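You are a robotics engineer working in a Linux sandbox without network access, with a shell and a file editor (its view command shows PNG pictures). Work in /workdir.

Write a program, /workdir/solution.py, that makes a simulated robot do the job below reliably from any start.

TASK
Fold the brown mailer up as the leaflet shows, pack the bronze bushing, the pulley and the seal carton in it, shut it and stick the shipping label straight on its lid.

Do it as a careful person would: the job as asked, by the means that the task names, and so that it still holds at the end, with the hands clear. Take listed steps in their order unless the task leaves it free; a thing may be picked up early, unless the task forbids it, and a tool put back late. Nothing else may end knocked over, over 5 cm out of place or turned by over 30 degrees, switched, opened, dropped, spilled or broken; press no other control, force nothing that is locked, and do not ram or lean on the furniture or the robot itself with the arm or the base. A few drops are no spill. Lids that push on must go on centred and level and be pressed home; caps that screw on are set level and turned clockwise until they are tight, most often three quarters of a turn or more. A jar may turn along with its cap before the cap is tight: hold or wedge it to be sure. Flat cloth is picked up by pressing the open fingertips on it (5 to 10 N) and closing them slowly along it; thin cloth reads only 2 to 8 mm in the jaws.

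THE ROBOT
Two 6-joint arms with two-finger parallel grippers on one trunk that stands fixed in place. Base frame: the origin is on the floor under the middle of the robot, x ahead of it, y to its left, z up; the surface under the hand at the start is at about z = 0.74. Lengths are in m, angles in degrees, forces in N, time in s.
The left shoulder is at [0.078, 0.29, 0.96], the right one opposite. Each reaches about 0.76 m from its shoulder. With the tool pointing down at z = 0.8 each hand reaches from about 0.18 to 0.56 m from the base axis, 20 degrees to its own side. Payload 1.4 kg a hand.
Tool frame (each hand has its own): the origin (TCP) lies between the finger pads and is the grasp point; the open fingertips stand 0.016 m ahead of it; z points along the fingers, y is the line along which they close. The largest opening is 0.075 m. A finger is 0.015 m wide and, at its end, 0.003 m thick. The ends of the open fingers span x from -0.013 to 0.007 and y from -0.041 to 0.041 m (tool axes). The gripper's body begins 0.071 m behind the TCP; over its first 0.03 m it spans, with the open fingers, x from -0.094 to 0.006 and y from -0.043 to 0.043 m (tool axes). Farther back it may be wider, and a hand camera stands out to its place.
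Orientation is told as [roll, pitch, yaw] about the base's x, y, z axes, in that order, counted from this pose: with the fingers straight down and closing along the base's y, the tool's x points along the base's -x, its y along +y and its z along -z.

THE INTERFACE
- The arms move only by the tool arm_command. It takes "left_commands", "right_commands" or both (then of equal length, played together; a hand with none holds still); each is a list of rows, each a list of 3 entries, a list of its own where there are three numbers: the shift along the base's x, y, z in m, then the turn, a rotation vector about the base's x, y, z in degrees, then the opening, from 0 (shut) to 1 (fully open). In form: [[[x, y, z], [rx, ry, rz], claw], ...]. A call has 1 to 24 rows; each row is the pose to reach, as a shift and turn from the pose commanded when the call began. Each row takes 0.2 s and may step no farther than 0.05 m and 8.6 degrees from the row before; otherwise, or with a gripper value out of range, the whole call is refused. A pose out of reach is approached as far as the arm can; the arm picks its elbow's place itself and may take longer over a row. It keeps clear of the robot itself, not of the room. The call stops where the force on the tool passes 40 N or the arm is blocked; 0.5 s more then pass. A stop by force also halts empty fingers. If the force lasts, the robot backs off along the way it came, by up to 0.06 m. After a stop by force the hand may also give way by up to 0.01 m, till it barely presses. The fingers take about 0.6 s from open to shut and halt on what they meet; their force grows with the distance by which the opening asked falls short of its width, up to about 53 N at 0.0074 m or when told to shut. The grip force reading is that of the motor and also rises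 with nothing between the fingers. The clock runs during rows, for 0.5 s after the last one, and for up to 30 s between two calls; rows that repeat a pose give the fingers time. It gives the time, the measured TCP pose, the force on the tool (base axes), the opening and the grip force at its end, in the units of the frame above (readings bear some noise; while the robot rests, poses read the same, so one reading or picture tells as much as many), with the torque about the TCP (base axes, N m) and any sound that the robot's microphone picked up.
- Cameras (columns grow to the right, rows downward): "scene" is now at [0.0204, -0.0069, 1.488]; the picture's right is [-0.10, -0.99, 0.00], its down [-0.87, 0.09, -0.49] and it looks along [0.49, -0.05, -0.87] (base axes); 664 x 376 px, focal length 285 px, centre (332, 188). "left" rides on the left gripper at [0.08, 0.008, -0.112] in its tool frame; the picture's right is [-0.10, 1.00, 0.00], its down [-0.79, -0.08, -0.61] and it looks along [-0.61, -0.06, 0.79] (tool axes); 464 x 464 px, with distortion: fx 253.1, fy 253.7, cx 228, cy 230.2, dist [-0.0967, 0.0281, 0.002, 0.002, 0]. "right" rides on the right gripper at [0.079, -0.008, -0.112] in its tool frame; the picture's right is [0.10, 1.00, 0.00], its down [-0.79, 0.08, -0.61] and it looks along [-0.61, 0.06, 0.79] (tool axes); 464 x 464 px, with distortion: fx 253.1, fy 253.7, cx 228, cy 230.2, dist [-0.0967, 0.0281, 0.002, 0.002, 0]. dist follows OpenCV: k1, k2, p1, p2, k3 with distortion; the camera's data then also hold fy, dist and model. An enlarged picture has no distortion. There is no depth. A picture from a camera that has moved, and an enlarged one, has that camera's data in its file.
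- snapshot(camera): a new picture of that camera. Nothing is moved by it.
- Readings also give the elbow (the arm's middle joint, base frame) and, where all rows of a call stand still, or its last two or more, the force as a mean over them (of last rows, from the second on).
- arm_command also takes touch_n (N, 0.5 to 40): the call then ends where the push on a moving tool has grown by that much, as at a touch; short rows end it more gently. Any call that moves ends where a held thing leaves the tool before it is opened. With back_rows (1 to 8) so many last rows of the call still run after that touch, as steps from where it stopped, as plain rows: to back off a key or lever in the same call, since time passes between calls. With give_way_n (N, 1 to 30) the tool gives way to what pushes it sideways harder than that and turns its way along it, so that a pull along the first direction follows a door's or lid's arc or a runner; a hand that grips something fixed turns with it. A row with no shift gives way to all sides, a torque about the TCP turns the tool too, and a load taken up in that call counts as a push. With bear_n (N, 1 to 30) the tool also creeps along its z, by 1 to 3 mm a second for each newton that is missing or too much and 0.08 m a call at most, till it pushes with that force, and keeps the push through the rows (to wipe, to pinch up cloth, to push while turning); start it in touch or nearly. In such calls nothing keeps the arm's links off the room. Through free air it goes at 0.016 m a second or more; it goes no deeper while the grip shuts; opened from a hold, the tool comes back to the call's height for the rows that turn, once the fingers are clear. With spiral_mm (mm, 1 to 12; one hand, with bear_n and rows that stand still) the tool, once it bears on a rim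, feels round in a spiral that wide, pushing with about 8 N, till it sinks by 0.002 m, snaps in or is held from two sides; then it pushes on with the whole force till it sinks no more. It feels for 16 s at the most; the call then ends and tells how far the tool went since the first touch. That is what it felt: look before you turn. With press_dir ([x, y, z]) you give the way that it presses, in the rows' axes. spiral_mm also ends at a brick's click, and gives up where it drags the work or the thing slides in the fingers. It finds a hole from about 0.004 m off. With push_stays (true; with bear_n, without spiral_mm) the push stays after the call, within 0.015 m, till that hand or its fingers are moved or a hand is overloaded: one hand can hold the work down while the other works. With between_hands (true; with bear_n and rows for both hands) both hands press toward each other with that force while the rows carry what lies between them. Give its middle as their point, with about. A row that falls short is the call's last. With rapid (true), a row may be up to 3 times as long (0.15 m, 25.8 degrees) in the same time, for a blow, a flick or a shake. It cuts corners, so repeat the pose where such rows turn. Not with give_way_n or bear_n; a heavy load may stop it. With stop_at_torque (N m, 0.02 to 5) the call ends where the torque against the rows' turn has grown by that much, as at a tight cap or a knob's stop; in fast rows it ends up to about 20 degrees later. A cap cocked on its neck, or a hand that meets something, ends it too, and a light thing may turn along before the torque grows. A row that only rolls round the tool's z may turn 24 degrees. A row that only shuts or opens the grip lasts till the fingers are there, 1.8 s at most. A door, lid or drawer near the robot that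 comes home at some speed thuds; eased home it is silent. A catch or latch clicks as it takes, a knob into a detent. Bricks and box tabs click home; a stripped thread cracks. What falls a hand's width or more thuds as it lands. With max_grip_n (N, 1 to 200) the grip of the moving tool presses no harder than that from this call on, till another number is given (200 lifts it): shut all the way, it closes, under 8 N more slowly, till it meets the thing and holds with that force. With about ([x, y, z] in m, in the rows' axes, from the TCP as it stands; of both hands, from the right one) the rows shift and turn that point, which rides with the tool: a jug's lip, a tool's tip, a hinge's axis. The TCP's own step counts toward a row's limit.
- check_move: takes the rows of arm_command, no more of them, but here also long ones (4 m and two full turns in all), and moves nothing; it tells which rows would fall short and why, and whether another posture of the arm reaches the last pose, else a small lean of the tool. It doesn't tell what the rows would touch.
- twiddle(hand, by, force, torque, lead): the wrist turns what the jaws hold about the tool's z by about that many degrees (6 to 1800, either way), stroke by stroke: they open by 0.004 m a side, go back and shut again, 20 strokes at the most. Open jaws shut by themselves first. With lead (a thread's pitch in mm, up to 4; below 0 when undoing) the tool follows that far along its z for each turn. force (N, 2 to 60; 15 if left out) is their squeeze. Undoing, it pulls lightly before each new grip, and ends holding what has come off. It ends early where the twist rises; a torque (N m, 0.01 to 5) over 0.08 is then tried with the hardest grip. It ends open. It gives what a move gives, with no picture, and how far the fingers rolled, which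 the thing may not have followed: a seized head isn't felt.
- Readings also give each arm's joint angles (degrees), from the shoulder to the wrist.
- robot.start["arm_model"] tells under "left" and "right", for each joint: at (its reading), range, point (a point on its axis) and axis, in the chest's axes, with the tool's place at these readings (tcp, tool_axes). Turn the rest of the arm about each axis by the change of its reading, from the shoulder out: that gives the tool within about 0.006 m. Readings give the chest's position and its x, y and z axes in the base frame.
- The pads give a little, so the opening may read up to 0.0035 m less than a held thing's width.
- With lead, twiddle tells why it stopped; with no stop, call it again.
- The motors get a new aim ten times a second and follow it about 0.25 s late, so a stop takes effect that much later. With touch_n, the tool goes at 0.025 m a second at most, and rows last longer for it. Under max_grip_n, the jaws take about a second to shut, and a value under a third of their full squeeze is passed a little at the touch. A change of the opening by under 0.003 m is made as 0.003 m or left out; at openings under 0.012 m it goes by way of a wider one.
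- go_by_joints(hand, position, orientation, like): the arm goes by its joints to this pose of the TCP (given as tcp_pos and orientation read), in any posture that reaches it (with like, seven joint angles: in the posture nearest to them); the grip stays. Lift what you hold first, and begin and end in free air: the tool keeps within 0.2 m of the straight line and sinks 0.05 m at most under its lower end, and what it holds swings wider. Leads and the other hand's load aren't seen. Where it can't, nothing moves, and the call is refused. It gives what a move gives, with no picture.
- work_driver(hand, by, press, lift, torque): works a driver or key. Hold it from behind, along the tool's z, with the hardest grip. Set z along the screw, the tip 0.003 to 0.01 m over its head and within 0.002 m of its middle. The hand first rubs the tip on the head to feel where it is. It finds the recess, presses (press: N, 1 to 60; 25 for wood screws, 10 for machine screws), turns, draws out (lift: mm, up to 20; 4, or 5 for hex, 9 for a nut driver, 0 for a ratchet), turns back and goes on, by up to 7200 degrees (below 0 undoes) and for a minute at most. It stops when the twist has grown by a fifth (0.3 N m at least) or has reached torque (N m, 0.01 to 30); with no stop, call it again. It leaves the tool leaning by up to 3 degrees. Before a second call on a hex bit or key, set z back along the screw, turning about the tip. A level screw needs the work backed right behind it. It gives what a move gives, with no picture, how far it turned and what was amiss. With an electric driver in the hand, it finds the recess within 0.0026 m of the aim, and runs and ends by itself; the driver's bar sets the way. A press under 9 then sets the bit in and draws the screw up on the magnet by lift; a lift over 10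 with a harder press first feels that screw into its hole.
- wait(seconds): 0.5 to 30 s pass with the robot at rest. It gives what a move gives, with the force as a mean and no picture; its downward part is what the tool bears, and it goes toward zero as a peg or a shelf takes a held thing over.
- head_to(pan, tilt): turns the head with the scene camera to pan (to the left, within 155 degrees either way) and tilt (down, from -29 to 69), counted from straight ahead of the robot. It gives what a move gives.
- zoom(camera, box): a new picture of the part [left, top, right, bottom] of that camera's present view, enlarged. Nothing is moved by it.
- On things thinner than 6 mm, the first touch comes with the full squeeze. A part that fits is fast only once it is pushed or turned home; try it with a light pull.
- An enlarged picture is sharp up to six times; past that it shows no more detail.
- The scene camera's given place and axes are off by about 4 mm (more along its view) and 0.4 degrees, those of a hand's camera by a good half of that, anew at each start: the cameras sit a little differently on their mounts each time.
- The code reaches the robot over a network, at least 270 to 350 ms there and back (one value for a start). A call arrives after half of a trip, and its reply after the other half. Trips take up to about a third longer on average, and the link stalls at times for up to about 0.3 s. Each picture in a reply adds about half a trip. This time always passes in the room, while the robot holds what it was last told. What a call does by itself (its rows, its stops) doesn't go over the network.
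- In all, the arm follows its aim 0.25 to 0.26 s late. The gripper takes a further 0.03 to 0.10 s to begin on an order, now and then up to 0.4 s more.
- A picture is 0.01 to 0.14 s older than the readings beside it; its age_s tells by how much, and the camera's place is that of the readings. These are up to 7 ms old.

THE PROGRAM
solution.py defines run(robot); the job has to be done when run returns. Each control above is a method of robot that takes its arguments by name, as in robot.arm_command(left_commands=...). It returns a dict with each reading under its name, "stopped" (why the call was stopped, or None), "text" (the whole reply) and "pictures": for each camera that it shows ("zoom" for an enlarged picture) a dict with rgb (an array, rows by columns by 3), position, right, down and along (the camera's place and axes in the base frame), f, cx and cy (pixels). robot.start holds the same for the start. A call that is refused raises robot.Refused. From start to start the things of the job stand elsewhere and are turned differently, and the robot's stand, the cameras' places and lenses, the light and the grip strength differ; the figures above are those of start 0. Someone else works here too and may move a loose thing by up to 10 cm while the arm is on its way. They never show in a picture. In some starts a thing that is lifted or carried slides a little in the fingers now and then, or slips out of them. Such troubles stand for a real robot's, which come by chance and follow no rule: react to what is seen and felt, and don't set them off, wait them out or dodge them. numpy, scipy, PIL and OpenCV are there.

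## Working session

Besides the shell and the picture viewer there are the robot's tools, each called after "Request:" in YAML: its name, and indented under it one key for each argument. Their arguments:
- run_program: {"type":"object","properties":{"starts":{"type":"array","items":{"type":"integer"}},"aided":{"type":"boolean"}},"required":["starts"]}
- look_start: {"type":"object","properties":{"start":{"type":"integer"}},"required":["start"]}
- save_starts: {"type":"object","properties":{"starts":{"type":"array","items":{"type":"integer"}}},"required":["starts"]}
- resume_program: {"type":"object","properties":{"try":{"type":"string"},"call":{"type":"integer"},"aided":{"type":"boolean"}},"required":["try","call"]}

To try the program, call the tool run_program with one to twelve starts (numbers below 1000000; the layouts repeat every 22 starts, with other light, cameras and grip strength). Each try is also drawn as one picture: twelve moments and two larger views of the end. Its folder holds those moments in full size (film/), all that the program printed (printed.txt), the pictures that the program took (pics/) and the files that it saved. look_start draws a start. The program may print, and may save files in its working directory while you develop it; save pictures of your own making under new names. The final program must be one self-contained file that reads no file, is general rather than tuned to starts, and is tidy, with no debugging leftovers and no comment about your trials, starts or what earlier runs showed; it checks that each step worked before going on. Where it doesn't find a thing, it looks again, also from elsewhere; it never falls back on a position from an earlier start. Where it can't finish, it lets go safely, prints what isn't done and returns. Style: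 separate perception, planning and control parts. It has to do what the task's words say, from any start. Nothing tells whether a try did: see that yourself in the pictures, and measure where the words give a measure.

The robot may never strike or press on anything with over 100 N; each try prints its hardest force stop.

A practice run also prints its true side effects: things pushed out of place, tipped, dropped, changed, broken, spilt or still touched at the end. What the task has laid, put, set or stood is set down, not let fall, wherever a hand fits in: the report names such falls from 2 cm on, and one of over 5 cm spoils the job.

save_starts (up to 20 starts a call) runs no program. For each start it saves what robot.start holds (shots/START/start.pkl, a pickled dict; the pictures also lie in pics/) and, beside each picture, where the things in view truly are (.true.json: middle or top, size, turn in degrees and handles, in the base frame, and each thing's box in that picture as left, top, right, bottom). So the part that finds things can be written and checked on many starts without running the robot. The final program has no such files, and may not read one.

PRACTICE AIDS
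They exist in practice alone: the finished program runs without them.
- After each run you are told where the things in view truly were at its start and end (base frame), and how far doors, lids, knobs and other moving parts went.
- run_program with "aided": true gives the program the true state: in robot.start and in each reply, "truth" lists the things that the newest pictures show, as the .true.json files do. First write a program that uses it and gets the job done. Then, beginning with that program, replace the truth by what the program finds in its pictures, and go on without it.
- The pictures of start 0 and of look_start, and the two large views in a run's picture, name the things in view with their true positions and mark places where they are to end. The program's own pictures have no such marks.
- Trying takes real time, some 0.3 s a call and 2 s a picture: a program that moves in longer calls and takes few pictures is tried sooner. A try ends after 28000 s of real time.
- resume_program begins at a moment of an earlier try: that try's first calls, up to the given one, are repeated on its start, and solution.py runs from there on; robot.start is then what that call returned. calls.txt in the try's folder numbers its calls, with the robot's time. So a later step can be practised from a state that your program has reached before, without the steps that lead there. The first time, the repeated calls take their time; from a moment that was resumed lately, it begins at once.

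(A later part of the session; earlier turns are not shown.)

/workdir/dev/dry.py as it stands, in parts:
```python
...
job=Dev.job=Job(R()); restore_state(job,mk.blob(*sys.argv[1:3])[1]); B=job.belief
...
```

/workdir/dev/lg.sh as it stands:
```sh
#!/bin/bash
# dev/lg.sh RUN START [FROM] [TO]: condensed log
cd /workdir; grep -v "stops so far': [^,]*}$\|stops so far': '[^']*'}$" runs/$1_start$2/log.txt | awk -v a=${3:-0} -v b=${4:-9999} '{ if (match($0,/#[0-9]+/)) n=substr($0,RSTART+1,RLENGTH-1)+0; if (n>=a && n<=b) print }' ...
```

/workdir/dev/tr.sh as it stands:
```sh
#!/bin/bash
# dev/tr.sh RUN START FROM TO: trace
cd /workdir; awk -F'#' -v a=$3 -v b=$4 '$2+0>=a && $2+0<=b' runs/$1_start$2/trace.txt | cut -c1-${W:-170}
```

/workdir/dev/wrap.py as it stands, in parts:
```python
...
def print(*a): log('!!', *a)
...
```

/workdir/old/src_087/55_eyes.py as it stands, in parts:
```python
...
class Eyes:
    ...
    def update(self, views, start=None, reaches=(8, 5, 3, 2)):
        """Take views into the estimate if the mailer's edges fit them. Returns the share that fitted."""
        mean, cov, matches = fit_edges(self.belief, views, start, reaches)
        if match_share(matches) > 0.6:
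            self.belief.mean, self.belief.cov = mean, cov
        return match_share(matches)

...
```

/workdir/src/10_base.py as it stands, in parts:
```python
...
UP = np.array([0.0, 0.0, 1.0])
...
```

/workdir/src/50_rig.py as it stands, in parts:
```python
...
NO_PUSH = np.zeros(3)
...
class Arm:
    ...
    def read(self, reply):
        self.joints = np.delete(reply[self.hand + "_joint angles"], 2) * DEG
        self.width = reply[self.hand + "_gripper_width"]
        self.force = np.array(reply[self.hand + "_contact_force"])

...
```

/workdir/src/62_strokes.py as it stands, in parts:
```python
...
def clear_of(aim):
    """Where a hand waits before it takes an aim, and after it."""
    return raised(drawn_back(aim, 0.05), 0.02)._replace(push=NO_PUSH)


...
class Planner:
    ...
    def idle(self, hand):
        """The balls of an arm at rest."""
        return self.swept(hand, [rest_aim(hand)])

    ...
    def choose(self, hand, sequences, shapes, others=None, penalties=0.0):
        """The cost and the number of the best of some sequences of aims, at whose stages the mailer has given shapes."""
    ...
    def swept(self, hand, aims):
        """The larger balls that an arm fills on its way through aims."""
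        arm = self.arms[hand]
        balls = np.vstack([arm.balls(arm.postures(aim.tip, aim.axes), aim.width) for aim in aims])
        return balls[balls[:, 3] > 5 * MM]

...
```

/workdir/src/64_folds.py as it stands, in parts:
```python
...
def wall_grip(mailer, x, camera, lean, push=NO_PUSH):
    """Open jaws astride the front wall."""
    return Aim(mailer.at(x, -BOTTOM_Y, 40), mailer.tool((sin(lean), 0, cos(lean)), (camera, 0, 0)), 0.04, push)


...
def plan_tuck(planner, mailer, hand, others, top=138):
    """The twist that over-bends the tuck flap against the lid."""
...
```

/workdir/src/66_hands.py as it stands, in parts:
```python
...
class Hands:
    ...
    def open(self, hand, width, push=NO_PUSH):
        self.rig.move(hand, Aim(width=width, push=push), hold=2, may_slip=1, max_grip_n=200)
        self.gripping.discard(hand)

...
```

```bash
cd /workdir && for s in 5 8 10 16 6; do echo == $s; grep "cost .*<" runs/107_start$s/log.txt | awk '{print $2,$3,$4}' | tr '\n' ';' ; echo; done; cat dev/dry.py | head -90
```

```text
== 5
left 26 hold<held_stroke;right 35 plan_wall_hold<hold_front_wall;
== 8
left 31 hold<held_stroke;right 35 plan_wall_hold<hold_front_wall;
== 10
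left 34 hold<held_stroke;
== 16
left 30 hold<held_stroke;right 15 hold<held_stroke;right 35 plan_wall_hold<hold_front_wall;
== 6
left 40 hold<held_stroke;right 1218 plan_wall_hold<hold_front_wall;right 1103 plan_wall_hold<hold_front_wall;right 1103 plan_wall_hold<hold_front_wall;
"python3 dev/dry.py RUN MARK [LAST] [python] : runs the plans with an ideal robot and ideal card"
import sys,os; sys.path.insert(0,'/workdir/dev'); import mk,pickle,numpy as np
os.makedirs('/workdir/tmp/dry%d'%os.getpid(),exist_ok=True); os.chdir('/workdir/tmp/dry%d'%os.getpid())
exec(compile(mk.source(sys.argv[3] if len(sys.argv)>3 else 8),'solution.py','exec'))
def log(*a): builtins.print('  '*Dev.depth+' '.join(map(str,a)),flush=True)
Dev.tell=float(os.environ.get('TELL',8))
class R:
    start=pickle.load(open('/workdir/shots/5/start.pkl','rb')); Refused=KeyError
job=Dev.job=Job(R()); restore_state(job,mk.blob(*sys.argv[1:3])[1]); B=job.belief
def play(s,rows,hold=0,may_slip=0,**o):
    n=max(map(len,rows.values())); gap=1; mar=99; low=9; body=9
    for k in range(n):
        for h,r in rows.items(): a=s.arms[h]; a.row=r[min(k,len(r)-1)]; a.joints=a.row.wanted; a.width=max(a.row.width,getattr(Dev,'held',{}).get(h,0)); mar=min(mar,a.chain.margin(a.joints))
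        L={h:a.balls() for h,a in s.arms.items()}
        gap=min(gap,gap_between(*L.values())); low=min([low]+[(L[h][66:,2]-L[h][66:,3]).min()-TABLE_Z for h in rows]); body=min([body]+[room_to_body(s.arms[h].chain.balls(s.arms[h].row.command,s.arms[h].width)[:-12]).min() for h in rows])
    Dev.n+=1
    if gap<0.022 or mar<4 or low<0.008 or body<-0.006: log('!',[f.name for f in traceback.extract_stack()[-5:-1]],list(rows),'gap %.0f margin %.0f low %.0f body %.0f'%(gap*1e3,mar,low*1e3,body*1e3))
    return {}
Rig.play=play; Rig.settle=Rig.turn_head=Rig.wait=Rig.resync=lambda *a,**k:None
def look(s,**k): B.trust(B.mean[:22].copy(),.01,3,2); B.seen=B.mean[:22].copy()
def glance(s): B.seen[:6]=B.mean[:6]
Eyes.look,Eyes.glance=look,glance
Eyes.find=lambda s,n:B.things[n]; Eyes.sight_from=lambda s,h,n,*a:B.things[n]
Eyes.spot=lambda s,n,near,reach=.05:Sighting(near,job.mailer.yaw,float(reach>.04))
_grip=Hands.grip
def grip(s,h,f,width=0.0,push=NO_PUSH):
    t=job.planner.target; Dev.held={h:Dev.cw-.002 if t in PARTS else .058 if width else 0}; job.rig.clicks+=1; return _grip(s,h,f,width,push)
_pc=plan_carry
def plan_carry(*a):
    c=_pc(*a); Dev.cw=c.width; return c
_open=Hands.open
def open_(s,*a): Dev.held={}; _open(s,*a)
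Hands.grip,Hands.open=grip,open_
if len(sys.argv)>4: exec(sys.argv[4])
t=time.time()
for Dev.step,(name,step) in list(enumerate(job.steps()))[Dev.step:LAST+1]:
    log('#%d == %s (%.0f s)'%(Dev.n,name,time.time()-t)); step()
log('ok',Dev.n,'%.0f s'%(time.time()-t))
```

```bash
cd /workdir && cat > tmp/d1.py <<'EOF'
m=job.mailer; P=job.planner
print(m.origin, m.yaw, {k:round(v) for k,v in m.angles.items()})
print({k:(np.round(v.place,3),round(v.yaw)) for k,v in B.things.items()}, B.table.front, B.table.back)
seq=plan_tuck(P,m,"left",P.idle("right"))
for a in seq[::3]: print(np.round((a.tip-m.origin)@m.axes*1e3), np.round(a.axes[:,2]@m.axes,2), np.round(a.axes[:,0]@m.axes,2))
others=P.swept("left",seq)
for x, camera, lean in itertools.product((28, 45), (-1, 1), (0, 12, 24, 36)):
    g=wall_grip(m, x, camera, lean, -10*UP)
    print(x,camera,lean, round(P.choose("right",[[g._replace(width=.03),clear_of(g)]],[[m]]*2,others)[0],1), round(P.choose("right",[[g._replace(width=.03),clear_of(g)]],[[m]]*2,P.idle("left"))[0],1), round(P.choose("right",[[g._replace(width=.03,push=NO_PUSH)]],[[m]],P.idle("left"))[0],1))
sys.exit()
EOF
python3 dev/dry.py 107_start6 596 8 "$(cat tmp/d1.py)" 2>&1 | tail -30
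```

```text
!! [0.4 0.  0.7] -90.05071518839026 {'front wall': 90, 'back wall': 90, 'lid': -20, 'tuck flap': 22, 'left front ear': 90, 'left back ear': 90, 'left outer wall': 90, 'left wall top': 82, 'left inner wall': 98, 'left lid wing': 0, 'right front ear': 90, 'right back ear': 90, 'right outer wall': 90, 'right wall top': 82, 'right inner wall': 98, 'right lid wing': 0}
!! {'shipping label': (array([ 0.4, -0.4,  0.8]), -59), 'seal carton': (array([0.5, 0.5, 0.7]), -17), 'pulley': (array([0.3, 0.5, 0.7]), -44), 'bronze bushing': (array([0.4, 0.5, 0.7]), -56)} 0.2650000000000001 0.7450000000000006
!! [-20.  83. 226.] [ 0.5  0.  -0.9] [-0.9  0.  -0.5]
!! [  0. 103. 177.] [ 0.5  0.2 -0.8] [-0.9  0.1 -0.5]
!! [  0. 122. 139.] [ 0.5  0.5 -0.7] [-0.9  0.3 -0.4]
!! [  0. 116. 109.] [ 0.5  0.8 -0.3] [-0.9  0.5 -0.2]
!! 28 -1 0 inf inf inf
!! 28 -1 12 inf inf inf
!! 28 -1 24 inf inf inf
!! 28 -1 36 inf inf inf
!! 28 1 0 2499.1 0.1 0.0
!! 28 1 12 1338.2 0.1 0.0
!! 28 1 24 925.5 0.1 0.0
!! 28 1 36 372.7 0.2 0.1
!! 45 -1 0 inf inf inf
!! 45 -1 12 inf inf inf
!! 45 -1 24 inf inf inf
!! 45 -1 36 inf inf inf
!! 45 1 0 1894.0 0.1 0.0
!! 45 1 12 1130.9 0.1 0.0
!! 45 1 24 572.3 0.1 0.0
!! 45 1 36 218.0 0.2 0.1
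```

```bash
cd /workdir && sed -n 140,232p src/64_folds.py; for s in 5 10; do n=$(grep -B3 "Trouble with the left front ear" runs/107_start$s/log.txt | grep -o "#[0-9]*" | tail -1 | tr -d '#'); grep -B4 -A4 "Trouble with the left front ear" runs/107_start$s/log.txt | cut -c1-200; W=190 dev/tr.sh 107 $s $n $((n+10)); done
```

```text
def ear_touches(mailer, side, end):
    """Entry and fold of an ear."""
    ear, wall = f"{side} {end} ear", end + " wall"
    start, upright = mailer.angles[ear], mailer.angles[wall]

    def spot(out, up):
        return SIGN[side] * (90 + out), SIGN[end] * (BOTTOM_Y + up)

    first, second = (
        touch_on(mailer, ear, spot(out, 17), {ear: start - behind}, 0.0, [{}, {ear: start - give, wall: upright - 4}])
        for behind, out, give in ((38, 50, 10), (22, 42, 0))
    )
    fold = [second]
    for angle in np.linspace(start - 4, 168, int((168 - start) / 15) + 2):
        ahead = {ear: angle + np.interp(angle, [0, 70], [25, 0])}
        swayed = {**ahead, wall: np.interp(angle, [0, 50, 110, 150], [upright, 93, 93, 78])}
        force = (0.45 * max(angle, 0) + 6) / 36 * (angle > start)
        place = spot(36, np.interp(angle, [0, 90, 150], [17, 30, 20]))
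        fold.append(touch_on(mailer, ear, place, {ear: angle}, force, [ahead, swayed] if angle > 0 else [ahead]))
    return [coming_to(first), fold]


ROLL_Y = -22


def side_chain(side, outer, top, inner):
    return {side + " outer wall": outer, side + " wall top": top, side + " inner wall": inner}


def rolled_side(side):
    return {**side_chain(side, 90, 82, 98), side + " front ear": 90, side + " back ear": 90}


def roll_touches(planner, mailer, side):
    """Entry under the side's bent end, and the lift that stands the side up with its end hooked inward."""
    sign, inner = SIGN[side], side + " inner wall"
    inward, outer = mailer.way(-sign, 0, 0), mailer.angles[side + " outer wall"]
    bent = mailer.angles[inner] + mailer.angles[side + " wall top"]
    lift = []
    for *folds, spot in ((6, 2, bent + 8, 45), (14, 4, bent + 10, 45), (24, 7, 30, 44), (36, 10, 32, 41), (48, 12, 34, 37),
                         (60, 14, 36, 32), (70, 16, 36, 27), (80, 19, 36, 22), (88, 22, 36, 18)):
        if folds[0] > min(outer, 75) + 3:
            shape = side_chain(side, *folds[:2], folds[2] + np.interp(folds[0], [6, 40], [20, 0]))
            lift.append(touch_on(mailer, inner, (sign * (163 + spot), ROLL_Y), side_chain(side, *folds), 40 / spot, [shape]))
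    if outer < 8:
        edge, sloping = 163 + 62.6 * cos(bent), ATTITUDES[ATTITUDES[:, :, 2] @ inward > sin(30)]
        entry = coming_to(Touch(mailer.at(sign * (edge + 10), ROLL_Y, 7), [mailer], inward, attitudes=sloping), 0.05)[::2]
        under = mailer.at(sign * (edge - np.interp(bent, [12, 25], [5, 13])), ROLL_Y, 7)
        lift = [Touch(under, [mailer.folded(side_chain(side, 0, 0, bent + 8))], inward)] + lift
        lift[:4] = [touch._replace(attitudes=sloping) for touch in lift[:4]]
    else:
        first = touch_on(mailer, inner, (sign * 198, ROLL_Y), {})
        entry = coming_to(first._replace(place=first.place - 0.012 * first.toward), 0.05)[::2]
        lift = [first] + lift
    lift[-1] = lift[-1]._replace(attitudes=astride_attitudes(planner, mailer, side))
    return [entry, lift]


def astride_attitudes(planner, mailer, side):
    """The attitudes in which the jaws fit over a rolled side wall."""
    astride = np.array([mailer.tool((0, -sin(lean), cos(lean)), (0, camera, 0)) for lean in (0, 7, 14) for camera in (-1, 1)])
    tips = np.tile(mailer.at(SIGN[side] * 90, ROLL_Y, 24), (len(astride), 1))
    costs = planner.costs(side, tips, astride, 0.016, [mailer.folded(rolled_side(side))], planner.idle(other(side)))[0]
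    return astride[costs <= costs.min() + 2]


def astride_touches(planner, mailer, side):
    """No entry and no lift, but a place over a side wall that is rolled already."""
    return [[], [Touch(mailer.at(SIGN[side] * 90, ROLL_Y, 90), [mailer], attitudes=astride_attitudes(planner, mailer, side))]]


def roll_jaws(mailer, side, last):
    """From the lift's last aim: opening over the hooked end, pressing it level, and taking it down inside."""
    sign = SIGN[side]

    def jaws(inner, height, outer, inward=0.0, down=0.0):
        return Aim(mailer.at(sign * (inner + outer) / 2, ROLL_Y, height), last.axes, (outer - inner) * MM, mailer.way(-sign * inward, 0, -down))

    x, _, z = (last.tip - mailer.origin) @ mailer.axes / MM * [sign, 1, 1]
    over = [jaws(x, z, x + width, 1.5, 2) for width in (12, 24, 36)]
    level = [jaws(78, 76, 112, 1.5, 4), jaws(78, 69, 112, 1.5, 5), jaws(77, 62, 112, 1.5, 5)]
    down = [jaws(72, 54, 110, 0, 3), jaws(68, 44, 108, 0, 2), jaws(68, 30, 104, 0, 2), jaws(68, 18, 101, 0, 2), jaws(68, 9, 100, 0, 3), jaws(72, 8, 100, 0, 2)]
    return over, level, down, [jaws(74, 95, 104)]


def rehook(mailer, side, axes):
    """Tilted jaws that come astride a side which has sprung open again, and stand it up."""
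    sign, outer, aims = SIGN[side], side + " outer wall", []
    for angle, tilt in [(angle, 118 - angle) for angle in np.linspace(min(mailer.angles[outer], 90) - 8, 89, 4)] + [(89, 0)]:
        rotation = turn(mailer.way(0, sign, 0), tilt)
        place = mailer.folded({outer: angle}).on_panel(outer, sign * 146, ROLL_Y, -1.4)
        aims.append(Aim(place + rotation @ mailer.way(-sign * 0.018, 0, 0), rotation @ axes, 0.036))
    return aims
    #241 glance p55 1s (390,135,-90) d(9,2,0)  
  #255 look p56 4s (390,135,-90) d(9,2,0) fw=81 l=-21 
  #257 glance p57 1s (390,135,-90) d(9,2,0)  
  #260 glance p58 1s (390,135,-90) d(9,2,0)  
!! Trouble with the left front ear: the left hand is held up
#277 look p59 6s (398,131,-95) d(9,1,0) fw=95 lfe=5 
#277 > the left front ear
  #277 > shifting the mailer
    plan left z [0.0, 0.0, -1.0] x [-1.0, -0.0, 0.0] cost 0.0
#261 l [-91 -124 78] lag[1 4 1] F[-0 2 -0] w0  
#262 l [-92 -111 18] lag[-0 5 3] F[1 -1 0] w0  
#263 l [-92 -105 11] lag[-0 0 0] F[1 1 2] w0  
#264 l [-117 -80 12] lag[1 3 2] F[-0 -2 2] w0  lfe=-31
#265 l [-129 -56 19] lag[-1 4 1] F[0 -3 1] w0  fw=86 lfe=-1
#266 l [-122 -39 27] lag[2 9 2] F[0 -3 1] w0  fw=95 lfe=32
#267 l [-105 -37 25] lag[11 18 8] F[-4 -5 2] w0 (394,133,-92) lfe=36
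#268 l [-83 -51 22] lag[13 23 1] F[-7 -1 3] w0 (398,131,-95) 
#269 l [-101 -40 92] lag[0 1 1] F[0 -1 -2] w0  lfe=5
#270 r [72 -28 75] lag[-2 -0 1] F[-3 3 -1] w0  
    #257 glance p54 1s (405,132,-90) d(-6,2,0)  
  #271 look p55 5s (404,132,-89) d(-7,2,0) fw=81 l=-24 
  #274 glance p56 1s (404,132,-89) d(-7,2,0)  
  #277 glance p57 1s (404,132,-89) d(-6,2,0)  
!! Trouble with the left front ear: the left hand is held up
#295 look p58 6s (406,130,-90) d(-6,3,-0) fw=96 lfe=9 
#295 > the left front ear
  #295 > easing the front wall
    #298 glance p59 1s (406,130,-90) d(-6,3,-0)  
#278 l [-93 -121 78] lag[2 2 2] F[-0 2 -1] w0  
#279 l [-93 -108 20] lag[0 2 2] F[1 0 1] w0  
#280 l [-95 -103 11] lag[1 -2 -0] F[1 -0 2] w0  
#281 l [-95 -108 10] lag[2 4 1] F[-1 -1 2] w0  
#282 l [-93 -103 11] lag[-1 -1 0] F[1 -1 2] w0  
#283 l [-115 -76 15] lag[-2 0 -1] F[-0 -2 2] w0  fw=84 lfe=-27
#284 l [-128 -54 20] lag[-2 5 2] F[1 -4 1] w0  fw=86 lfe=2
#285 l [-117 -37 28] lag[1 10 2] F[-0 -5 0] w0  fw=94 lfe=38
#286 l [-104 -37 25] lag[17 18 7] F[-7 -4 3] w0 (406,130,-90) lfe=48
#287 l [-116 -35 98] lag[-1 -1 1] F[0 1 -1] w0  lfe=9
```

```bash
cd /workdir && cat > dev/ears.py <<'EOF'
import sys,re,glob
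for run in sorted(glob.glob('/workdir/runs/%s'%sys.argv[1])):
    log=open(run+'/log.txt').read().splitlines()
    marks=[(int(m[1]),m[2]) for l in log if (m:=re.match(r'#(\d+) (?:> the |== )(.*)',l))]
    tr=open(run+'/trace.txt').read().splitlines(); st={}; rows=[]
    for l in tr:
        n=int(l.split()[0][1:]); st.update({k:int(v) for k,v in re.findall(r'(\w+)=(-?\d+)',l)}); rows.append((n,l,dict(st)))
    print(run)
    for (a,name),(b,_) in zip(marks,marks[1:]):
        if name.endswith('ear'):
            s,e,_=name.split(); k=s[0]+e[0]+'e'; w=e[0]+'w'; out=[]; last=None
            for n,l,st in rows:
                if a<=n<b and (cur:=(st.get(k),st.get(w)))!=last:
                    last=cur; m=re.search(s[0]+r' \[(.*?)\] lag\[(.*?)\]',l); out.append('%s/%s'%cur+(' z%s'%m[1].split()[2] if m else ''))
            print(' ',k,a,' | '.join(out))
EOF
python3 dev/ears.py '107_start*'
```

```text
Traceback (most recent call last):
  File "/workdir/dev/ears.py", line 7, in <module>
    n=int(l.split()[0][1:]); st.update({k:int(v) for k,v in re.findall(r'(\w+)=(-?\d+)',l)}); rows.append((n,l,dict(st)))
ValueError: invalid literal for int() with base 10: ''
```

```bash
cd /workdir && sed -i "s/    for l in tr:/    for l in [l for l in tr if l.startswith('#')]:/" dev/ears.py && python3 dev/ears.py '107_start*'
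```

```text
/workdir/runs/107_start10
  lbe 195 -38/93 z88 | -38/91 z37 | -38/80 z46 | -16/84 z8 | 20/84 z15 | 54/84 z27 | 107/84 z28 | 164/80 z25 | 172/80 z22 | 98/80 z34
  lfe 251 -45/90 | -43/80 z41 | -27/84 z15 | 2/86 z20 | 38/94 z28 | 48/94 z25 | 9/94 z98
  lfe 295 9/94 | 9/81 z46 | 24/81 z22 | 56/84 z28 | 109/84 z28 | 169/84 z20 | 172/81 z20 | 98/81 z32
  rbe 336 -38/80 | -16/82 z13 | 17/86 z15 | 48/91 z27 | 103/91 z28 | 152/71 z24 | 172/71 z25 | 96/69 z32
  rfe 360 -43/81 | -35/83 z15 | 9/93 z19 | 42/93 z25 | 80/93 z29 | 141/89 z23 | 172/74 z19 | 97/78 z32
/workdir/runs/107_start12
/workdir/runs/107_start16
  lbe 231 -38/88 z90 | -38/80 z45 | -25/82 z12 | 16/82 z16 | 59/82 z24 | 103/82 z25 | 159/80 z25 | 172/80 z24 | 97/80 z32
  lfe 283 -45/90 | -45/84 z52 | -45/81 z50 | -29/83 z13 | 1/88 z19 | 36/94 z26 | 85/93 z29 | 147/85 z24 | 172/81 z19 | 96/81 z31
  rbe 326 -39/80 | -16/83 z12 | 22/85 z16 | 52/88 z26 | 102/88 z28 | 154/72 z24 | 172/69 z27 | 96/69 z31
  rfe 350 -45/81 | -30/83 z13 | -6/93 z17 | 38/93 z27 | 90/93 z29 | 141/84 z21 | 172/76 z19 | 97/78 z29
/workdir/runs/107_start19
/workdir/runs/107_start3
/workdir/runs/107_start5
  lbe 183 -35/86 z86 | -35/79 z48 | -22/81 z12 | 13/84 z13 | 57/86 z26 | 110/86 z26 | 161/79 z24 | 172/79 z22 | 97/79 z33
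  lfe 236 -45/91 | -45/81 z45 | -31/81 z12 | -1/86 z19 | 32/95 z27 | 36/95 z25 | 5/95 z92
  lfe 277 5/95 z88 | 5/90 z40 | 5/81 z45 | 17/84 z21 | 54/87 z26 | 110/87 z27 | 171/83 z21 | 171/81 z21 | 98/81 z32
  rbe 328 -37/79 | -16/81 z12 | 18/88 z17 | 55/88 z26 | 109/88 z30 | 154/71 z26 | 171/71 z25 | 96/71 z33
  rfe 349 -45/81 | -28/83 z13 | -6/93 z17 | 33/93 z25 | 96/93 z32 | 146/86 z25 | 172/78 z23 | 97/78 z29
/workdir/runs/107_start6
  lbe 281 -35/93 z86 | -35/91 z40 | -35/79 z45 | -18/81 z9 | 17/84 z16 | 55/84 z27 | 106/84 z26 | 161/79 z24 | 172/79 z23 | 97/79 z32
  lfe 336 -45/90 | -45/81 z46 | -28/85 z14 | 1/88 z17 | 43/88 z25 | 102/88 z32 | 143/88 z26 | 172/81 z19 | 97/81 z33
  rbe 382 -37/80 | -22/84 z10 | 15/84 z15 | 55/79 z24 | 100/76 z31 | 157/70 z27 | 172/65 z27 | 97/69 z29
  rfe 406 -45/81 | -29/83 z14 | -2/93 z19 | 36/93 z24 | 91/93 z30 | 148/87 z23 | 172/78 z24 | 97/78 z28
/workdir/runs/107_start8
  lbe 218 -34/87 z88 | -34/79 z46 | -20/81 z11 | 18/81 z16 | 60/81 z27 | 106/81 z27 | 159/79 z24 | 172/79 z23 | 97/79 z31
  lfe 275 -43/90 | -43/81 z47 | -33/81 z12 | 3/86 z20 | 36/94 z27 | 5/94 z97
  lfe 317 5/94 | 5/81 z45 | 17/83 z20 | 53/85 z27 | 106/85 z28 | 162/81 z21 | 172/81 z20 | 97/81 z30
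  rbe 357 -37/79 | -16/79 z13 | 15/85 z16 | 52/93 z27 | 107/85 z36 | 158/68 z27 | 172/68 z25 | 96/68 z35
  rfe 381 -43/81 | -28/86 z14 | 2/93 z20 | 45/93 z29 | 98/93 z32 | 144/81 z25 | 172/75 z16 | 97/78 z29
```

```bash
cd /workdir && W=200 dev/lg.sh 107 10 425 470; W=190 dev/tr.sh 107 10 446 462; echo; W=200 dev/lg.sh 107 10 765 900;  W=190 dev/tr.sh 107 10 770 850
```

```text
  #434 look p78 5s (407,130,-91) d(-6,2,0) rI=14 
  #454 EXTRA {'stopped': 'stopped in row 4 (left hand): the force on the tool passed its limit at 40 N (the readings are from after the stop); the commanded pose is now the measured one'}
!! Trouble with the right side wall: stopped in row 4 (left hand): the force on the tool passed its limit at 40 N (the readings are from after the stop); the commanded pose is now the measured one
#463 look p81 6s (407,131,-91) d(-7,3,-0) rbe=90 rfe=89 rI=49 rO=57 rT=57 ERR rO-8
#463 > the right side wall
#446 r [118 -20 92] lag[2 0 0] F[4 -2 2] w0  rI=29 rO=66 rT=8
#447 r [87 -17 82] lag[-5 -1 1] F[6 -3 2] w0  rO=91 rT=9
#448 r [100 -18 83] lag[-0 -4 0] F[-3 3 3] w36  rI=31 rT=21
#449 r [95 -18 76] lag[0 -4 -0] F[5 -3 5] w36  rI=37 rT=38
#450 r [91 -19 67] lag[4 -6 2] F[2 1 5] w36  rI=34 rT=71
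#451 r [90 -19 62] lag[7 -8 1] F[-0 1 4] w36  rI=32 rT=86
#452 r [82 -17 44] lag[6 -5 -0] F[2 -1 2] w39  rbe=94 rI=36 rT=98
#453 r [79 -19 14] lag[5 -3 4] F[-1 0 3] w33  rbe=91 rfe=93 rI=60
#454 r [84 -20 7] lag[0 0 0] F[3 -2 1] w28 (407,131,-91) rbe=90 rfe=90 rI=94 rT=77
#455 r [84 -34 82] lag[1 -1 -2] F[1 1 -1] w28  bw=87 rI=48 rO=58 rT=57
#456 l [-58 -15 68] lag[-1 5 4] F[1 2 -1] w0  
#457 r [629 -131 220] lag[5 1 0] F[1 2 1] w0  
#460 l [-365 -151 218] lag[0 4 2] F[2 -2 -2] w0  

#771 look p121 2s (409,31,-91) d(-4,2,0) tf=67 ERR tf+6
#774 == shutting the lid (2090 s)
#774 > the lid
  plan left z [0.34, 0.16, -0.93] x [-0.9, 0.1, -0.3] cost 4.1
  #797 look p126 1s (421,31,-93) d(-5,3,0) l=48 tf=62 ERR l+31 tf+39
  #811 look p127 1s (447,31,-93) d(-3,2,0) l=45 tf=73 ERR lW-5 l+43 tf+28
#812 look p128 1s (447,31,-93) d(-3,2,0)  ERR lW-7 l+45 rW-6 tf+17
#812 == sticking the label on (2186 s)
label at yaw -93 [0, 52, 1] take lean 45 cost 0.4
label at yaw -68 [0, 52, 1] take lean 45 cost 0.4
#812 > taking the label
  label at yaw -93 [0, 52, 1] take lean 45 cost 0.4
  #816 hand shipping label p130 (566,-243,-80) q1.00 true (572,-244,815,-80) tilt 0
  #828 spot shipping label p131 (586,-223,195) q-0.85 true (242,-489,934,160) tilt 92
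#829 look p132 1s (447,31,-93) d(-3,2,1)  ERR lW-7 l+45 rW-6 tf+17
#831 glance p133 1s (447,31,-93) d(-2,3,-2)  
#843 EXTRA {'right hand out of reach, approached as far as the arm can': 'row 9 (row 9: the arm would meet the other arm; short by 0.008 m and 0.0 degrees)'}
FAILED right hand out of reach, approached as far as the arm can: row 9 (row 9: the arm would meet the other arm; short by 0.008 m and 0.0 degrees)
calls 843 real 2299 s
#775 l [-11 124 202] lag[-3 1 2] F[-1 -3 0] w58  
#777 l [-8 127 189] lag[-1 -0 3] F[2 5 2] w58  
#778 l [-5 130 173] lag[1 -0 5] F[2 4 1] w58  tf=73
#779 l [-4 131 172] lag[0 -1 6] F[2 3 1] w58  
#780 l [-3 130 172] lag[-1 -0 6] F[-2 -2 -1] w58  
#781 l [-1 53 175] lag[1 -7 -2] F[1 5 3] w58 (406,32,-92) bw=91 l=8 tf=75
#782 l [-1 20 158] lag[1 -1 -0] F[2 3 3] w58  l=28
#783 l [-1 1 141] lag[1 -2 -3] F[0 4 4] w58  l=42
#784 l [-3 -13 114] lag[2 4 2] F[-3 -7 2] w58  l=52 tf=83
#785 l [-3 -5 102] lag[3 -7 4] F[2 3 1] w55 (429,31,-93) l=56 tf=85
#786 l [-3 -7 95] lag[3 -7 3] F[1 3 2] w50  l=61 tf=94
#787 l [-3 -8 91] lag[3 -7 2] F[2 3 2] w47  l=64 tf=96
#788 l [-3 -12 86] lag[3 -6 1] F[2 2 2] w47  l=68 tf=93
#789 l [-3 -14 82] lag[3 -6 -0] F[2 2 3] w48 (430,31,-93) l=70
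#790 l [-3 -15 79] lag[3 -7 -2] F[-1 -0 4] w48  tf=91
#791 l [-4 -23 71] lag[4 -1 4] F[-3 -2 3] w51 (424,31,-93) l=82 tf=72
#792 l [-4 -25 72] lag[4 -3 -0] F[-2 -2 6] w51 (423,31,-93) l=84 tf=62
#793 l [-3 -23 79] lag[3 -4 0] F[-0 0 -1] w51  l=79
#794 l [-0 -26 149] lag[0 -2 2] F[-0 -1 -1] w51 (421,31,-93) l=48
#796 l [-465 -152 219] lag[-0 1 1] F[-1 3 1] w0  
#799 l [1 -32 132] lag[-3 3 1] F[-1 -4 -0] w0  
#800 l [-0 -34 109] lag[0 6 -1] F[-0 -1 3] w0 (433,33,-94) l=64
#801 l [1 -33 95] lag[1 6 -1] F[-1 -1 3] w0 (439,32,-93) l=71
#802 l [2 -29 94] lag[-0 3 -0] F[-1 -2 2] w0 (442,31,-93) 
#803 l [1 -27 94] lag[-0 0 -0] F[-2 -2 2] w0 (445,31,-93) 
#804 l [0 -33 80] lag[1 3 2] F[-0 -1 3] w0 (447,31,-93) l=76 tf=66
#805 l [-5 -45 62] lag[7 13 12] F[-1 -0 2] w0  l=72 tf=75
#806 l [-11 -56 39] lag[13 23 27] F[0 0 2] w0  l=64 tf=79
#808 l [3 -40 132] lag[-5 2 3] F[0 0 -2] w0  l=45 tf=73
#810 l [-458 -179 220] lag[1 1 0] F[-2 2 2] w0  
#815 r [256 84 130] lag[-1 -0 -0] F[0 1 1] w30  
#817 r [256 84 98] lag[-1 0 1] F[-0 -0 2] w30  
#818 r [254 95 83] lag[-2 3 2] F[1 -2 0] w30  
#819 r [250 108 75] lag[-1 0 0] F[1 -3 2] w30  
#820 r [249 108 78] lag[-1 4 4] F[0 -1 -2] w12  
#821 r [249 109 83] lag[-0 2 -1] F[-0 0 -2] w0  
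#822 r [253 111 87] lag[-1 2 -1] F[0 -1 -1] w0  
#823 r [254 111 97] lag[-2 1 4] F[-0 1 -3] w0  
#824 r [253 110 113] lag[-2 3 4] F[1 0 -2] w0  
#825 r [248 111 151] lag[-1 3 5] F[1 -0 -3] w0  
#827 r [540 -158 219] lag[1 -1 1] F[0 -0 -2] w0  
#830 r [-10 -10 149] lag[3 1 2] F[2 -0 -0] w0  
#832 r [-7 -11 123] lag[1 1 1] F[4 -1 1] w0  l=50
#833 r [-8 -10 110] lag[1 0 -1] F[-0 -0 2] w0  l=57
#834 r [-7 -11 110] lag[0 1 -1] F[-0 1 2] w0  
#835 r [-7 -10 104] lag[0 0 -3] F[0 -0 3] w0  l=60
#836 r [-8 -12 95] lag[1 -2 -8] F[0 0 3] w0 (449,31,-93) l=66
#837 r [-9 -16 84] lag[2 -4 -11] F[0 -0 4] w0  l=79
#838 l [22 17 134] lag[-5 2 2] F[-3 -6 -0] w0 (449,31,-94) 
#839 l [22 20 74] lag[-3 5 -0] F[1 0 4] w0  l=82
#840 l [22 19 71] lag[-3 5 -4] F[0 -0 10] w0  l=84 tf=62
#841 r [-9 -16 80] lag[2 -3 -3] F[-4 3 -1] w0  
#842 r [-8 -15 80] lag[1 -4 -4] F[1 0 0] w12  tf=60
#843 r [0 -49 91] lag[2 -1 4] F[-5 1 -2] w12  
```

```bash
cd /workdir && cat dev/looks.py; grep -n "def expect\b" -A22 src/30_belief.py; grep -n "def trust" -A12 src/30_belief.py;  grep -n "def hold_fast" -A12 src/30_belief.py; grep -n "^class View" -A28 src/*.py | cut -d- -f3- | head -50; grep -n "def first_hit" -A22 src/10_base.py; sed -n 100,133p src/10_base.py
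```

```text
"python3 dev/looks.py RUNGLOB [python] : replays every look offline, lists fold errors"
import sys,glob; sys.path.insert(0,'/workdir/dev'); import mk,os; os.chdir('/workdir/tmp'); exec(mk.source(0))
from multiprocessing import Pool
LONG={SHORT('brown mailer '+c):c for c in CREASES}
def cases(run):
    V=pickle.load(open(run+'/views.pkl','rb')); T=[]; now={}
    for l in open(run+'/trace.txt'):
        m=re.match(r'#(\d+)',l)
        if m: now={**now,**{LONG[k]:float(v) for k,v in re.findall(r' (\w+)=(-?\d+)',l) if k in LONG}}; T.append((int(m[1]),now))
    for l in open(run+'/log.txt'):
        m=re.search(r'#(\d+) look p(\d+)',l)
        if m and 'tilt' not in l:
            k=int(m[2])
            while V[k-1]['n']==V[k]['n']-1 and ('p%d '%(k-1)) not in open(run+'/log.txt').read(): k-=1
            d=V[k]; d['now']=d.get('now') or [t for n,t in [(0,{})]+T if n<=d['n']][-1]
            if pickle.loads(d['prior'])['springy']: yield run.split('/')[-1],k,d
def one(c):
    run,k,d=c; n,p,j,w=d['view']; view=View(n,dict(p,rgb=cv2.imdecode(p['rgb'],1)),j,w); b=unplain(Belief(),pickle.loads(d['prior']))
    Dev.now=d['now']; PRE(b); E=Eyes(None,b); E.view_of=lambda *a:view; t=time.time()
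    try: LOOK(E,polish=b.mailer().angles['lid']<60)
    except Failure as e: return '%s p%d %s'%(run,k,e),99,0
    M=b.mailer(); e={SHORT('brown mailer '+c):round(M.angles[c]-d['now'].get(c,0)) for c in CREASES if abs(M.angles[c]-d['now'].get(c,0))>4.5 and c in b.springy}
    return '%s p%d %s'%(run,k,e) if e else '',sum(map(abs,e.values())),time.time()-t
LOOK=Eyes.look.__closure__[[c for c in Eyes.look.__code__.co_freevars].index('f')].cell_contents; PRE=lambda b:None
if len(sys.argv)>2: exec(sys.argv[2])
C=[c for r in sorted(glob.glob('/workdir/runs/'+sys.argv[1])) for c in cases(r) if eval(os.environ.get('IF','1'),{'r':c[0],'k':c[1]})]
with Pool(2) as P: R=P.map(one,C)
for r in R:
    if r[0]: builtins.print(r[0])
builtins.print(len(R),'looks, bad',sum(r[1]>0 for r in R),'sum',sum(r[1] for r in R),'time %.1f'%np.mean([r[2] for r in R]))
120:    def expect(self, folds):
121-        """Creases are about to be worked; the next look has to tell whether they rest at these angles."""
122-        self.springy |= set(folds)
123-        for crease, angle in folds.items():
124-            self.expect_fold(crease, 10, angle)
125-
126-    def hold_fast(self, folds):
127-        """Creases are locked at these angles."""
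128-        self.springy -= set(folds)
129-        for crease, angle in folds.items():
130-            self.expect_fold(crease, 0.05, angle)
131-            self.seen[ANGLES.start + CREASES.index(crease)] = angle * DEG
132-
133-    def trust(self, state, shift, degrees, folds):
134-        """Take the mailer to be near a state: within a shift, a turn, and at most so many degrees at springy creases."""
135-        self.expect_place(shift, degrees, state[:2], state[5] / DEG)
136-        for crease, angle, spread in zip(CREASES, state[ANGLES] / DEG, self.spread()[ANGLES] / DEG):
137-            self.expect_fold(crease, folds if spread > 4.5 else 2 if crease in self.springy else 0.05, angle)
138-
139-    def spread(self):
140-        return np.sqrt(np.diag(self.cov))
141-
142-    def fix_calibration(self):
133:    def trust(self, state, shift, degrees, folds):
134-        """Take the mailer to be near a state: within a shift, a turn, and at most so many degrees at springy creases."""
135-        self.expect_place(shift, degrees, state[:2], state[5] / DEG)
136-        for crease, angle, spread in zip(CREASES, state[ANGLES] / DEG, self.spread()[ANGLES] / DEG):
137-            self.expect_fold(crease, folds if spread > 4.5 else 2 if crease in self.springy else 0.05, angle)
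138-
139-    def spread(self):
140-        return np.sqrt(np.diag(self.cov))
141-
142-    def fix_calibration(self):
143-        """From now on pictures tell of the mailer alone."""
144-        for index in range(ANGLES.stop, STATE_SIZE):
145-            self.loosen(index, 1e-5)
126:    def hold_fast(self, folds):
127-        """Creases are locked at these angles."""
128-        self.springy -= set(folds)
129-        for crease, angle in folds.items():
130-            self.expect_fold(crease, 0.05, angle)
131-            self.seen[ANGLES.start + CREASES.index(crease)] = angle * DEG
132-
133-    def trust(self, state, shift, degrees, folds):
134-        """Take the mailer to be near a state: within a shift, a turn, and at most so many degrees at springy creases."""
135-        self.expect_place(shift, degrees, state[:2], state[5] / DEG)
136-        for crease, angle, spread in zip(CREASES, state[ANGLES] / DEG, self.spread()[ANGLES] / DEG):
137-            self.expect_fold(crease, folds if spread > 4.5 else 2 if crease in self.springy else 0.05, angle)
138-
src/30_belief.py:45:class View:
    """A picture with the arms' readings at that moment."""

    def __init__(self, name, picture, joints, widths):
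        self.name, self.picture, self.joints, self.widths = name, picture, joints, widths
        self.position = np.array(picture["position"], float)
        axes = np.column_stack([picture["right"], picture["down"], picture["along"]])
        self.axes = Rotation.from_matrix(axes).as_matrix()
        logs = np.log(cv2.GaussianBlur(picture["rgb"].astype(np.float32), (0, 0), 0.6) + 4)
        self.light = logs[..., 1]
        self.warmth = cv2.GaussianBlur(logs[..., 0] - logs[..., 2], (0, 0), 1.0)
        self.yellow = cv2.GaussianBlur(2 * logs[..., 1] - logs[..., 0] - logs[..., 2], (0, 0), 1.0)


class Colours(NamedTuple):
    """How lit card looks to one camera, and how yellow the table is."""
    light: float
    warmth: float
    yellow: float
    table_yellow: float


def read(image, pixels):
    return map_coordinates(image, [pixels[..., 1], pixels[..., 0]], order=1, mode="nearest")


PLACEMENT, ANGLES, SCENE_MOUNT = slice(0, 6), slice(6, 22), slice(22, 28)
OFFSETS = {"left": slice(28, 34), "right": slice(46, 52)}
FLEX = {"left": slice(34, 40), "right": slice(52, 58)}
239:    def first_hit(self, eye, targets, skip=None):
240-        """For rays from the eye through the targets: the nearest panel and its distance (1 = target)."""
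241-        nearest, hit = np.full(len(targets), np.inf), np.full(len(targets), -1)
242-        for number, name in enumerate(NAMES):
243-            rotation, shift = self.frames[name]
244-            start, rays = (eye - shift) @ rotation, (targets - eye) @ rotation
245-            face = CARD if start[2] > CARD / 2 else 0.0
246-            reach = (face - start[2]) / np.where(np.abs(rays[:, 2]) < 1e-9, 1e-9, rays[:, 2])
247-            inside = PANELS[name].depth_inside(start[:2] + reach[:, None] * rays[:, :2]) > 0
248-            closer = inside & (reach > 0) & (reach < nearest) & (number != skip)
249-            nearest[closer], hit[closer] = reach[closer], number
250-        return hit, nearest
251-
    normals = sides[:, ::-1] * [1, -1] / np.linalg.norm(sides, axis=1)[:, None]
    return normals * np.sign((normals * (polygon - polygon.mean(0))).sum())


def symmetric(half, mirror=(-1, 1)):
    return list(half) + [(x * mirror[0], y * mirror[1]) for x, y in half[::-1]]


def make_panels():
    slots = [[(s * x, y) for x, y in symmetric([(85, 10.8), (89.7, 10.8)], (1, -1))] for s in (1, -1)]
    wall = [(91.2, 51.7), (91.2, 114.6)]
    notch = [(11, 114.6), (9.5, 109.1), (5.5, 105.1)]
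    tuck = [(78, 214.2), (78, 249), (75, 260), (67, 268.5), (56, 271.8)]
    ear = [(90, 55), (134.5, 55), (138.3, 59), (138.3, 97), (114, 111.3), (90, 113.3)]
    wing = [(82, 117.7), (94, 119.5), (107, 127), (120.5, 138.7), (136.7, 159.5), (136.7, 189.5), (82, 208.6)]
    outer = symmetric([(93.2, 51.7), (99, 53.3), (157.7, 53.3)], (1, -1))
    top = symmetric([(156.3, 49.2), (163, 49.2)], (1, -1))
    inner = symmetric([(163, 49.2), (225.6, 46.2)], (1, -1))
    along_x, along_y = (1, 0), (0, -1)
    panels = {
        "bottom": Panel(None, (0, 0), along_x, symmetric([(93.2, -51.7), (93.2, 51.7)]), slots=slots),
        "front wall": Panel("bottom", (0, 51.7), along_x, symmetric(wall + notch), (1, -1)),
        "back wall": Panel("bottom", (0, 51.7), along_x, symmetric(wall)),
        "lid": Panel("back wall", (0, 114.6), along_x, symmetric([(83.3, 114.6), (83.3, 215.3)])),
        "tuck flap": Panel("lid", (0, 214.2), along_x, symmetric(tuck)),
    }
    for side, s in (("left", -1), ("right", 1)):
        panels[side + " front ear"] = Panel("front wall", (90, 0), along_y, ear, (s, -1))
        panels[side + " back ear"] = Panel("back wall", (90, 0), along_y, ear, (s, 1))
        panels[side + " outer wall"] = Panel("bottom", (93.2, 0), along_y, outer, (s, 1))
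        panels[side + " wall top"] = Panel(side + " outer wall", (156.3, 0), along_y, top, (s, 1))
        panels[side + " inner wall"] = Panel(side + " wall top", (163, 0), along_y, inner, (s, 1))
        panels[side + " lid wing"] = Panel("lid", (82, 0), along_y, wing, (s, 1))
    return panels
```

```bash
cd /workdir && W=200 dev/lg.sh 107 16 150 185; W=190 dev/tr.sh 107 16 155 166; echo;  W=200 dev/lg.sh 107 16 725 830; W=190 dev/tr.sh 107 16 736 748;  W=190 dev/tr.sh 107 16 786 815
```

```text
#153 look p43 1s (381,52,-63) d(-2,0,-0) tf=23 
#153 > the front wall
  pinch left [-40. -52.] z [0.17, -0.0, -0.98] tilt 52 cost 2.4
  #160 EXTRA {'stopped': 'stopped in row 12 (left hand): the force on the tool passed its limit at 41 N (the readings are from after the stop); the commanded pose is now the measured one'}
!! Trouble with the front wall: stopped in row 12 (left hand): the force on the tool passed its limit at 41 N (the readings are from after the stop); the commanded pose is now the measured one
#169 look p45 2s (383,53,-63) d(-2,0,0) fw=25 
#169 > the back wall
#156 l [-42 -81 7] lag[2 -2 0] F[0 0 1] w75  
#157 l [-41 -84 5] lag[1 0 2] F[-2 1 1] w75  
#158 l [-38 -82 3] lag[-2 -1 -2] F[-0 -4 25] w74  
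#159 l [-38 -80 2] lag[-2 -3 -2] F[-1 -1 26] w71  
#160 l [-41 -68 29] lag[0 0 0] F[0 1 2] w61 (382,53,-63) fw=57
#161 l [-41 -71 34] lag[-0 3 -6] F[1 0 4] w74 (383,53,-63) fw=25
#162 l [-39 -70 80] lag[-2 -2 4] F[1 0 -1] w75  
#163 l [-457 100 215] lag[5 -2 5] F[-1 3 2] w0  
#166 r [437 -358 220] lag[1 2 0] F[-4 -1 -2] w0  

#733 look p117 2s (408,38,-87) d(-1,-1,-0)  
#733 > packing the bronze bushing
  carry take lean 0 put tilt 6 z [0.08, 0.08, -0.99] x [-1.0, 0.0, -0.1]
  #744 EXTRA {'stopped': 'stopped in row 13 (left hand): the held thing left the tool; the commanded pose is now the measured one', 'heard': 'thud'}
!! Trouble with packing the bronze bushing: stopped in row 13 (left hand): the held thing left the tool; the commanded pose is now the measured one
#752 look p120 2s (408,38,-87) d(-1,-1,-0)  
#752 > packing the bronze bushing
  #753 spot bronze bushing p121 (440,590,-44) q-0.95 true (390,303,749,-95) tilt 0
  carry take lean 0 put tilt 6 z [0.08, 0.08, -0.99] x [-1.0, 0.0, -0.1]
  #758 hand bronze bushing p124 (390,305,-70) q0.67 true (390,303,749,-95) tilt 0
#777 look p127 3s (408,38,-87) d(-1,-1,-0)  
#780 == shutting the lid (2047 s)
#780 > the lid
  plan left z [0.34, 0.16, -0.93] x [-0.9, 0.1, -0.3] cost 2.3
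  #803 look p132 1s (404,39,-88) d(-0,-0,-0) l=33 rW=93 ERR l+44 tf+28
  #817 look p133 1s (434,35,-88) d(-0,-1,-0)  ERR l+56 tf+31
#818 look p134 1s (434,35,-88) d(-0,-1,-0)  ERR l+57 tf+15
#818 == sticking the label on (2151 s)
label at yaw -88 [0, 52, 1] take lean 45 cost 0.4
label at yaw -63 [0, 52, 1] take lean 45 cost 0.4
#818 > taking the label
  label at yaw -88 [0, 52, 1] take lean 45 cost 0.4
#737 l [-494 18 29] lag[-4 5 -0] F[1 -1 2] w75  
#738 l [-496 21 17] lag[-3 1 -2] F[1 0 2] w75  
#739 l [-498 21 14] lag[-0 1 -0] F[1 -1 1] w75  
#740 l [-497 19 -0] lag[-2 3 -0] F[2 -1 7] w75  
#741 l [-497 19 1] lag[0 -0 -0] F[-0 4 -1] w75  
#742 l [-496 16 1] lag[-1 3 -0] F[-2 3 -1] w38  
#743 l [-497 17 35] lag[-2 5 2] F[2 -1 -3] w38  
#744 l [-257 -10 247] lag[0 0 0] F[0 -1 -1] w0  
#745 l [-257 -10 247] lag[0 0 0] F[-1 0 0] w15  
#746 l [-468 -126 219] lag[-1 -1 1] F[-0 -0 1] w0  
#786 l [-2 129 169] lag[-2 -0 8] F[-2 -2 -0] w58  
#787 l [-1 131 170] lag[-3 -3 8] F[-1 -1 -0] w58  
#788 l [-0 52 174] lag[1 -6 -2] F[2 5 2] w58  bw=91 l=5 tf=79
#789 l [0 20 156] lag[0 -2 0] F[2 3 1] w58  l=24 tf=84
#790 l [-0 3 141] lag[0 -4 -2] F[2 3 2] w58  l=36
#791 l [-1 -5 114] lag[1 -4 1] F[-2 -5 1] w58  tf=104
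#792 l [-0 -6 106] lag[0 -6 -0] F[2 4 3] w54  lW=94 rW=93 tf=118
#793 l [-0 -7 99] lag[1 -7 -1] F[2 4 2] w50 (407,38,-87) l=41 tf=124
#794 l [-1 -7 95] lag[1 -8 -2] F[2 2 4] w47  l=44 tf=129
#795 l [0 -10 91] lag[0 -8 -3] F[1 1 4] w47  l=49
#796 l [-0 -11 86] lag[0 -9 -5] F[1 1 3] w51 (407,38,-88) l=51 tf=127
#797 l [0 -10 86] lag[0 -12 -8] F[-1 -1 6] w48 (407,38,-87) tf=129
#798 l [0 -15 81] lag[-0 -10 -6] F[-2 -2 6] w50 (406,37,-87) l=62 tf=125
#799 l [-0 -16 82] lag[0 -11 -10] F[-3 -3 10] w51  l=64 tf=122
#800 l [0 -19 85] lag[-0 -9 -6] F[-0 0 0] w51  l=61 tf=118
#801 l [-1 -28 149] lag[1 0 2] F[-1 -1 -2] w53 (403,37,-88) l=33 tf=75
#802 l [-469 -128 218] lag[-1 2 2] F[-2 2 0] w0 (404,39,-88) 
#805 l [-6 -30 139] lag[4 1 -3] F[-1 -0 1] w0 (403,35,-87) l=37
#806 l [-5 -32 111] lag[5 6 -1] F[0 -1 3] w0 (419,35,-88) l=55 tf=81
#807 l [-3 -30 97] lag[4 5 -0] F[1 -1 2] w0 (432,35,-88) l=48 tf=92
#808 l [0 -27 96] lag[1 2 0] F[-1 -2 1] w0 (433,35,-88) tf=95
#809 l [2 -25 96] lag[-1 -0 0] F[-0 -1 2] w0  l=47 tf=97
#810 l [-4 -34 82] lag[6 5 4] F[-1 -2 1] w0 (434,35,-88) l=38 tf=91
#811 l [-6 -42 64] lag[8 10 11] F[-1 -0 1] w0  
#812 l [-11 -54 39] lag[14 21 27] F[0 -0 2] w0  tf=87
#814 l [6 -38 134] lag[-8 1 2] F[-0 1 -1] w0  l=33 tf=75
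```

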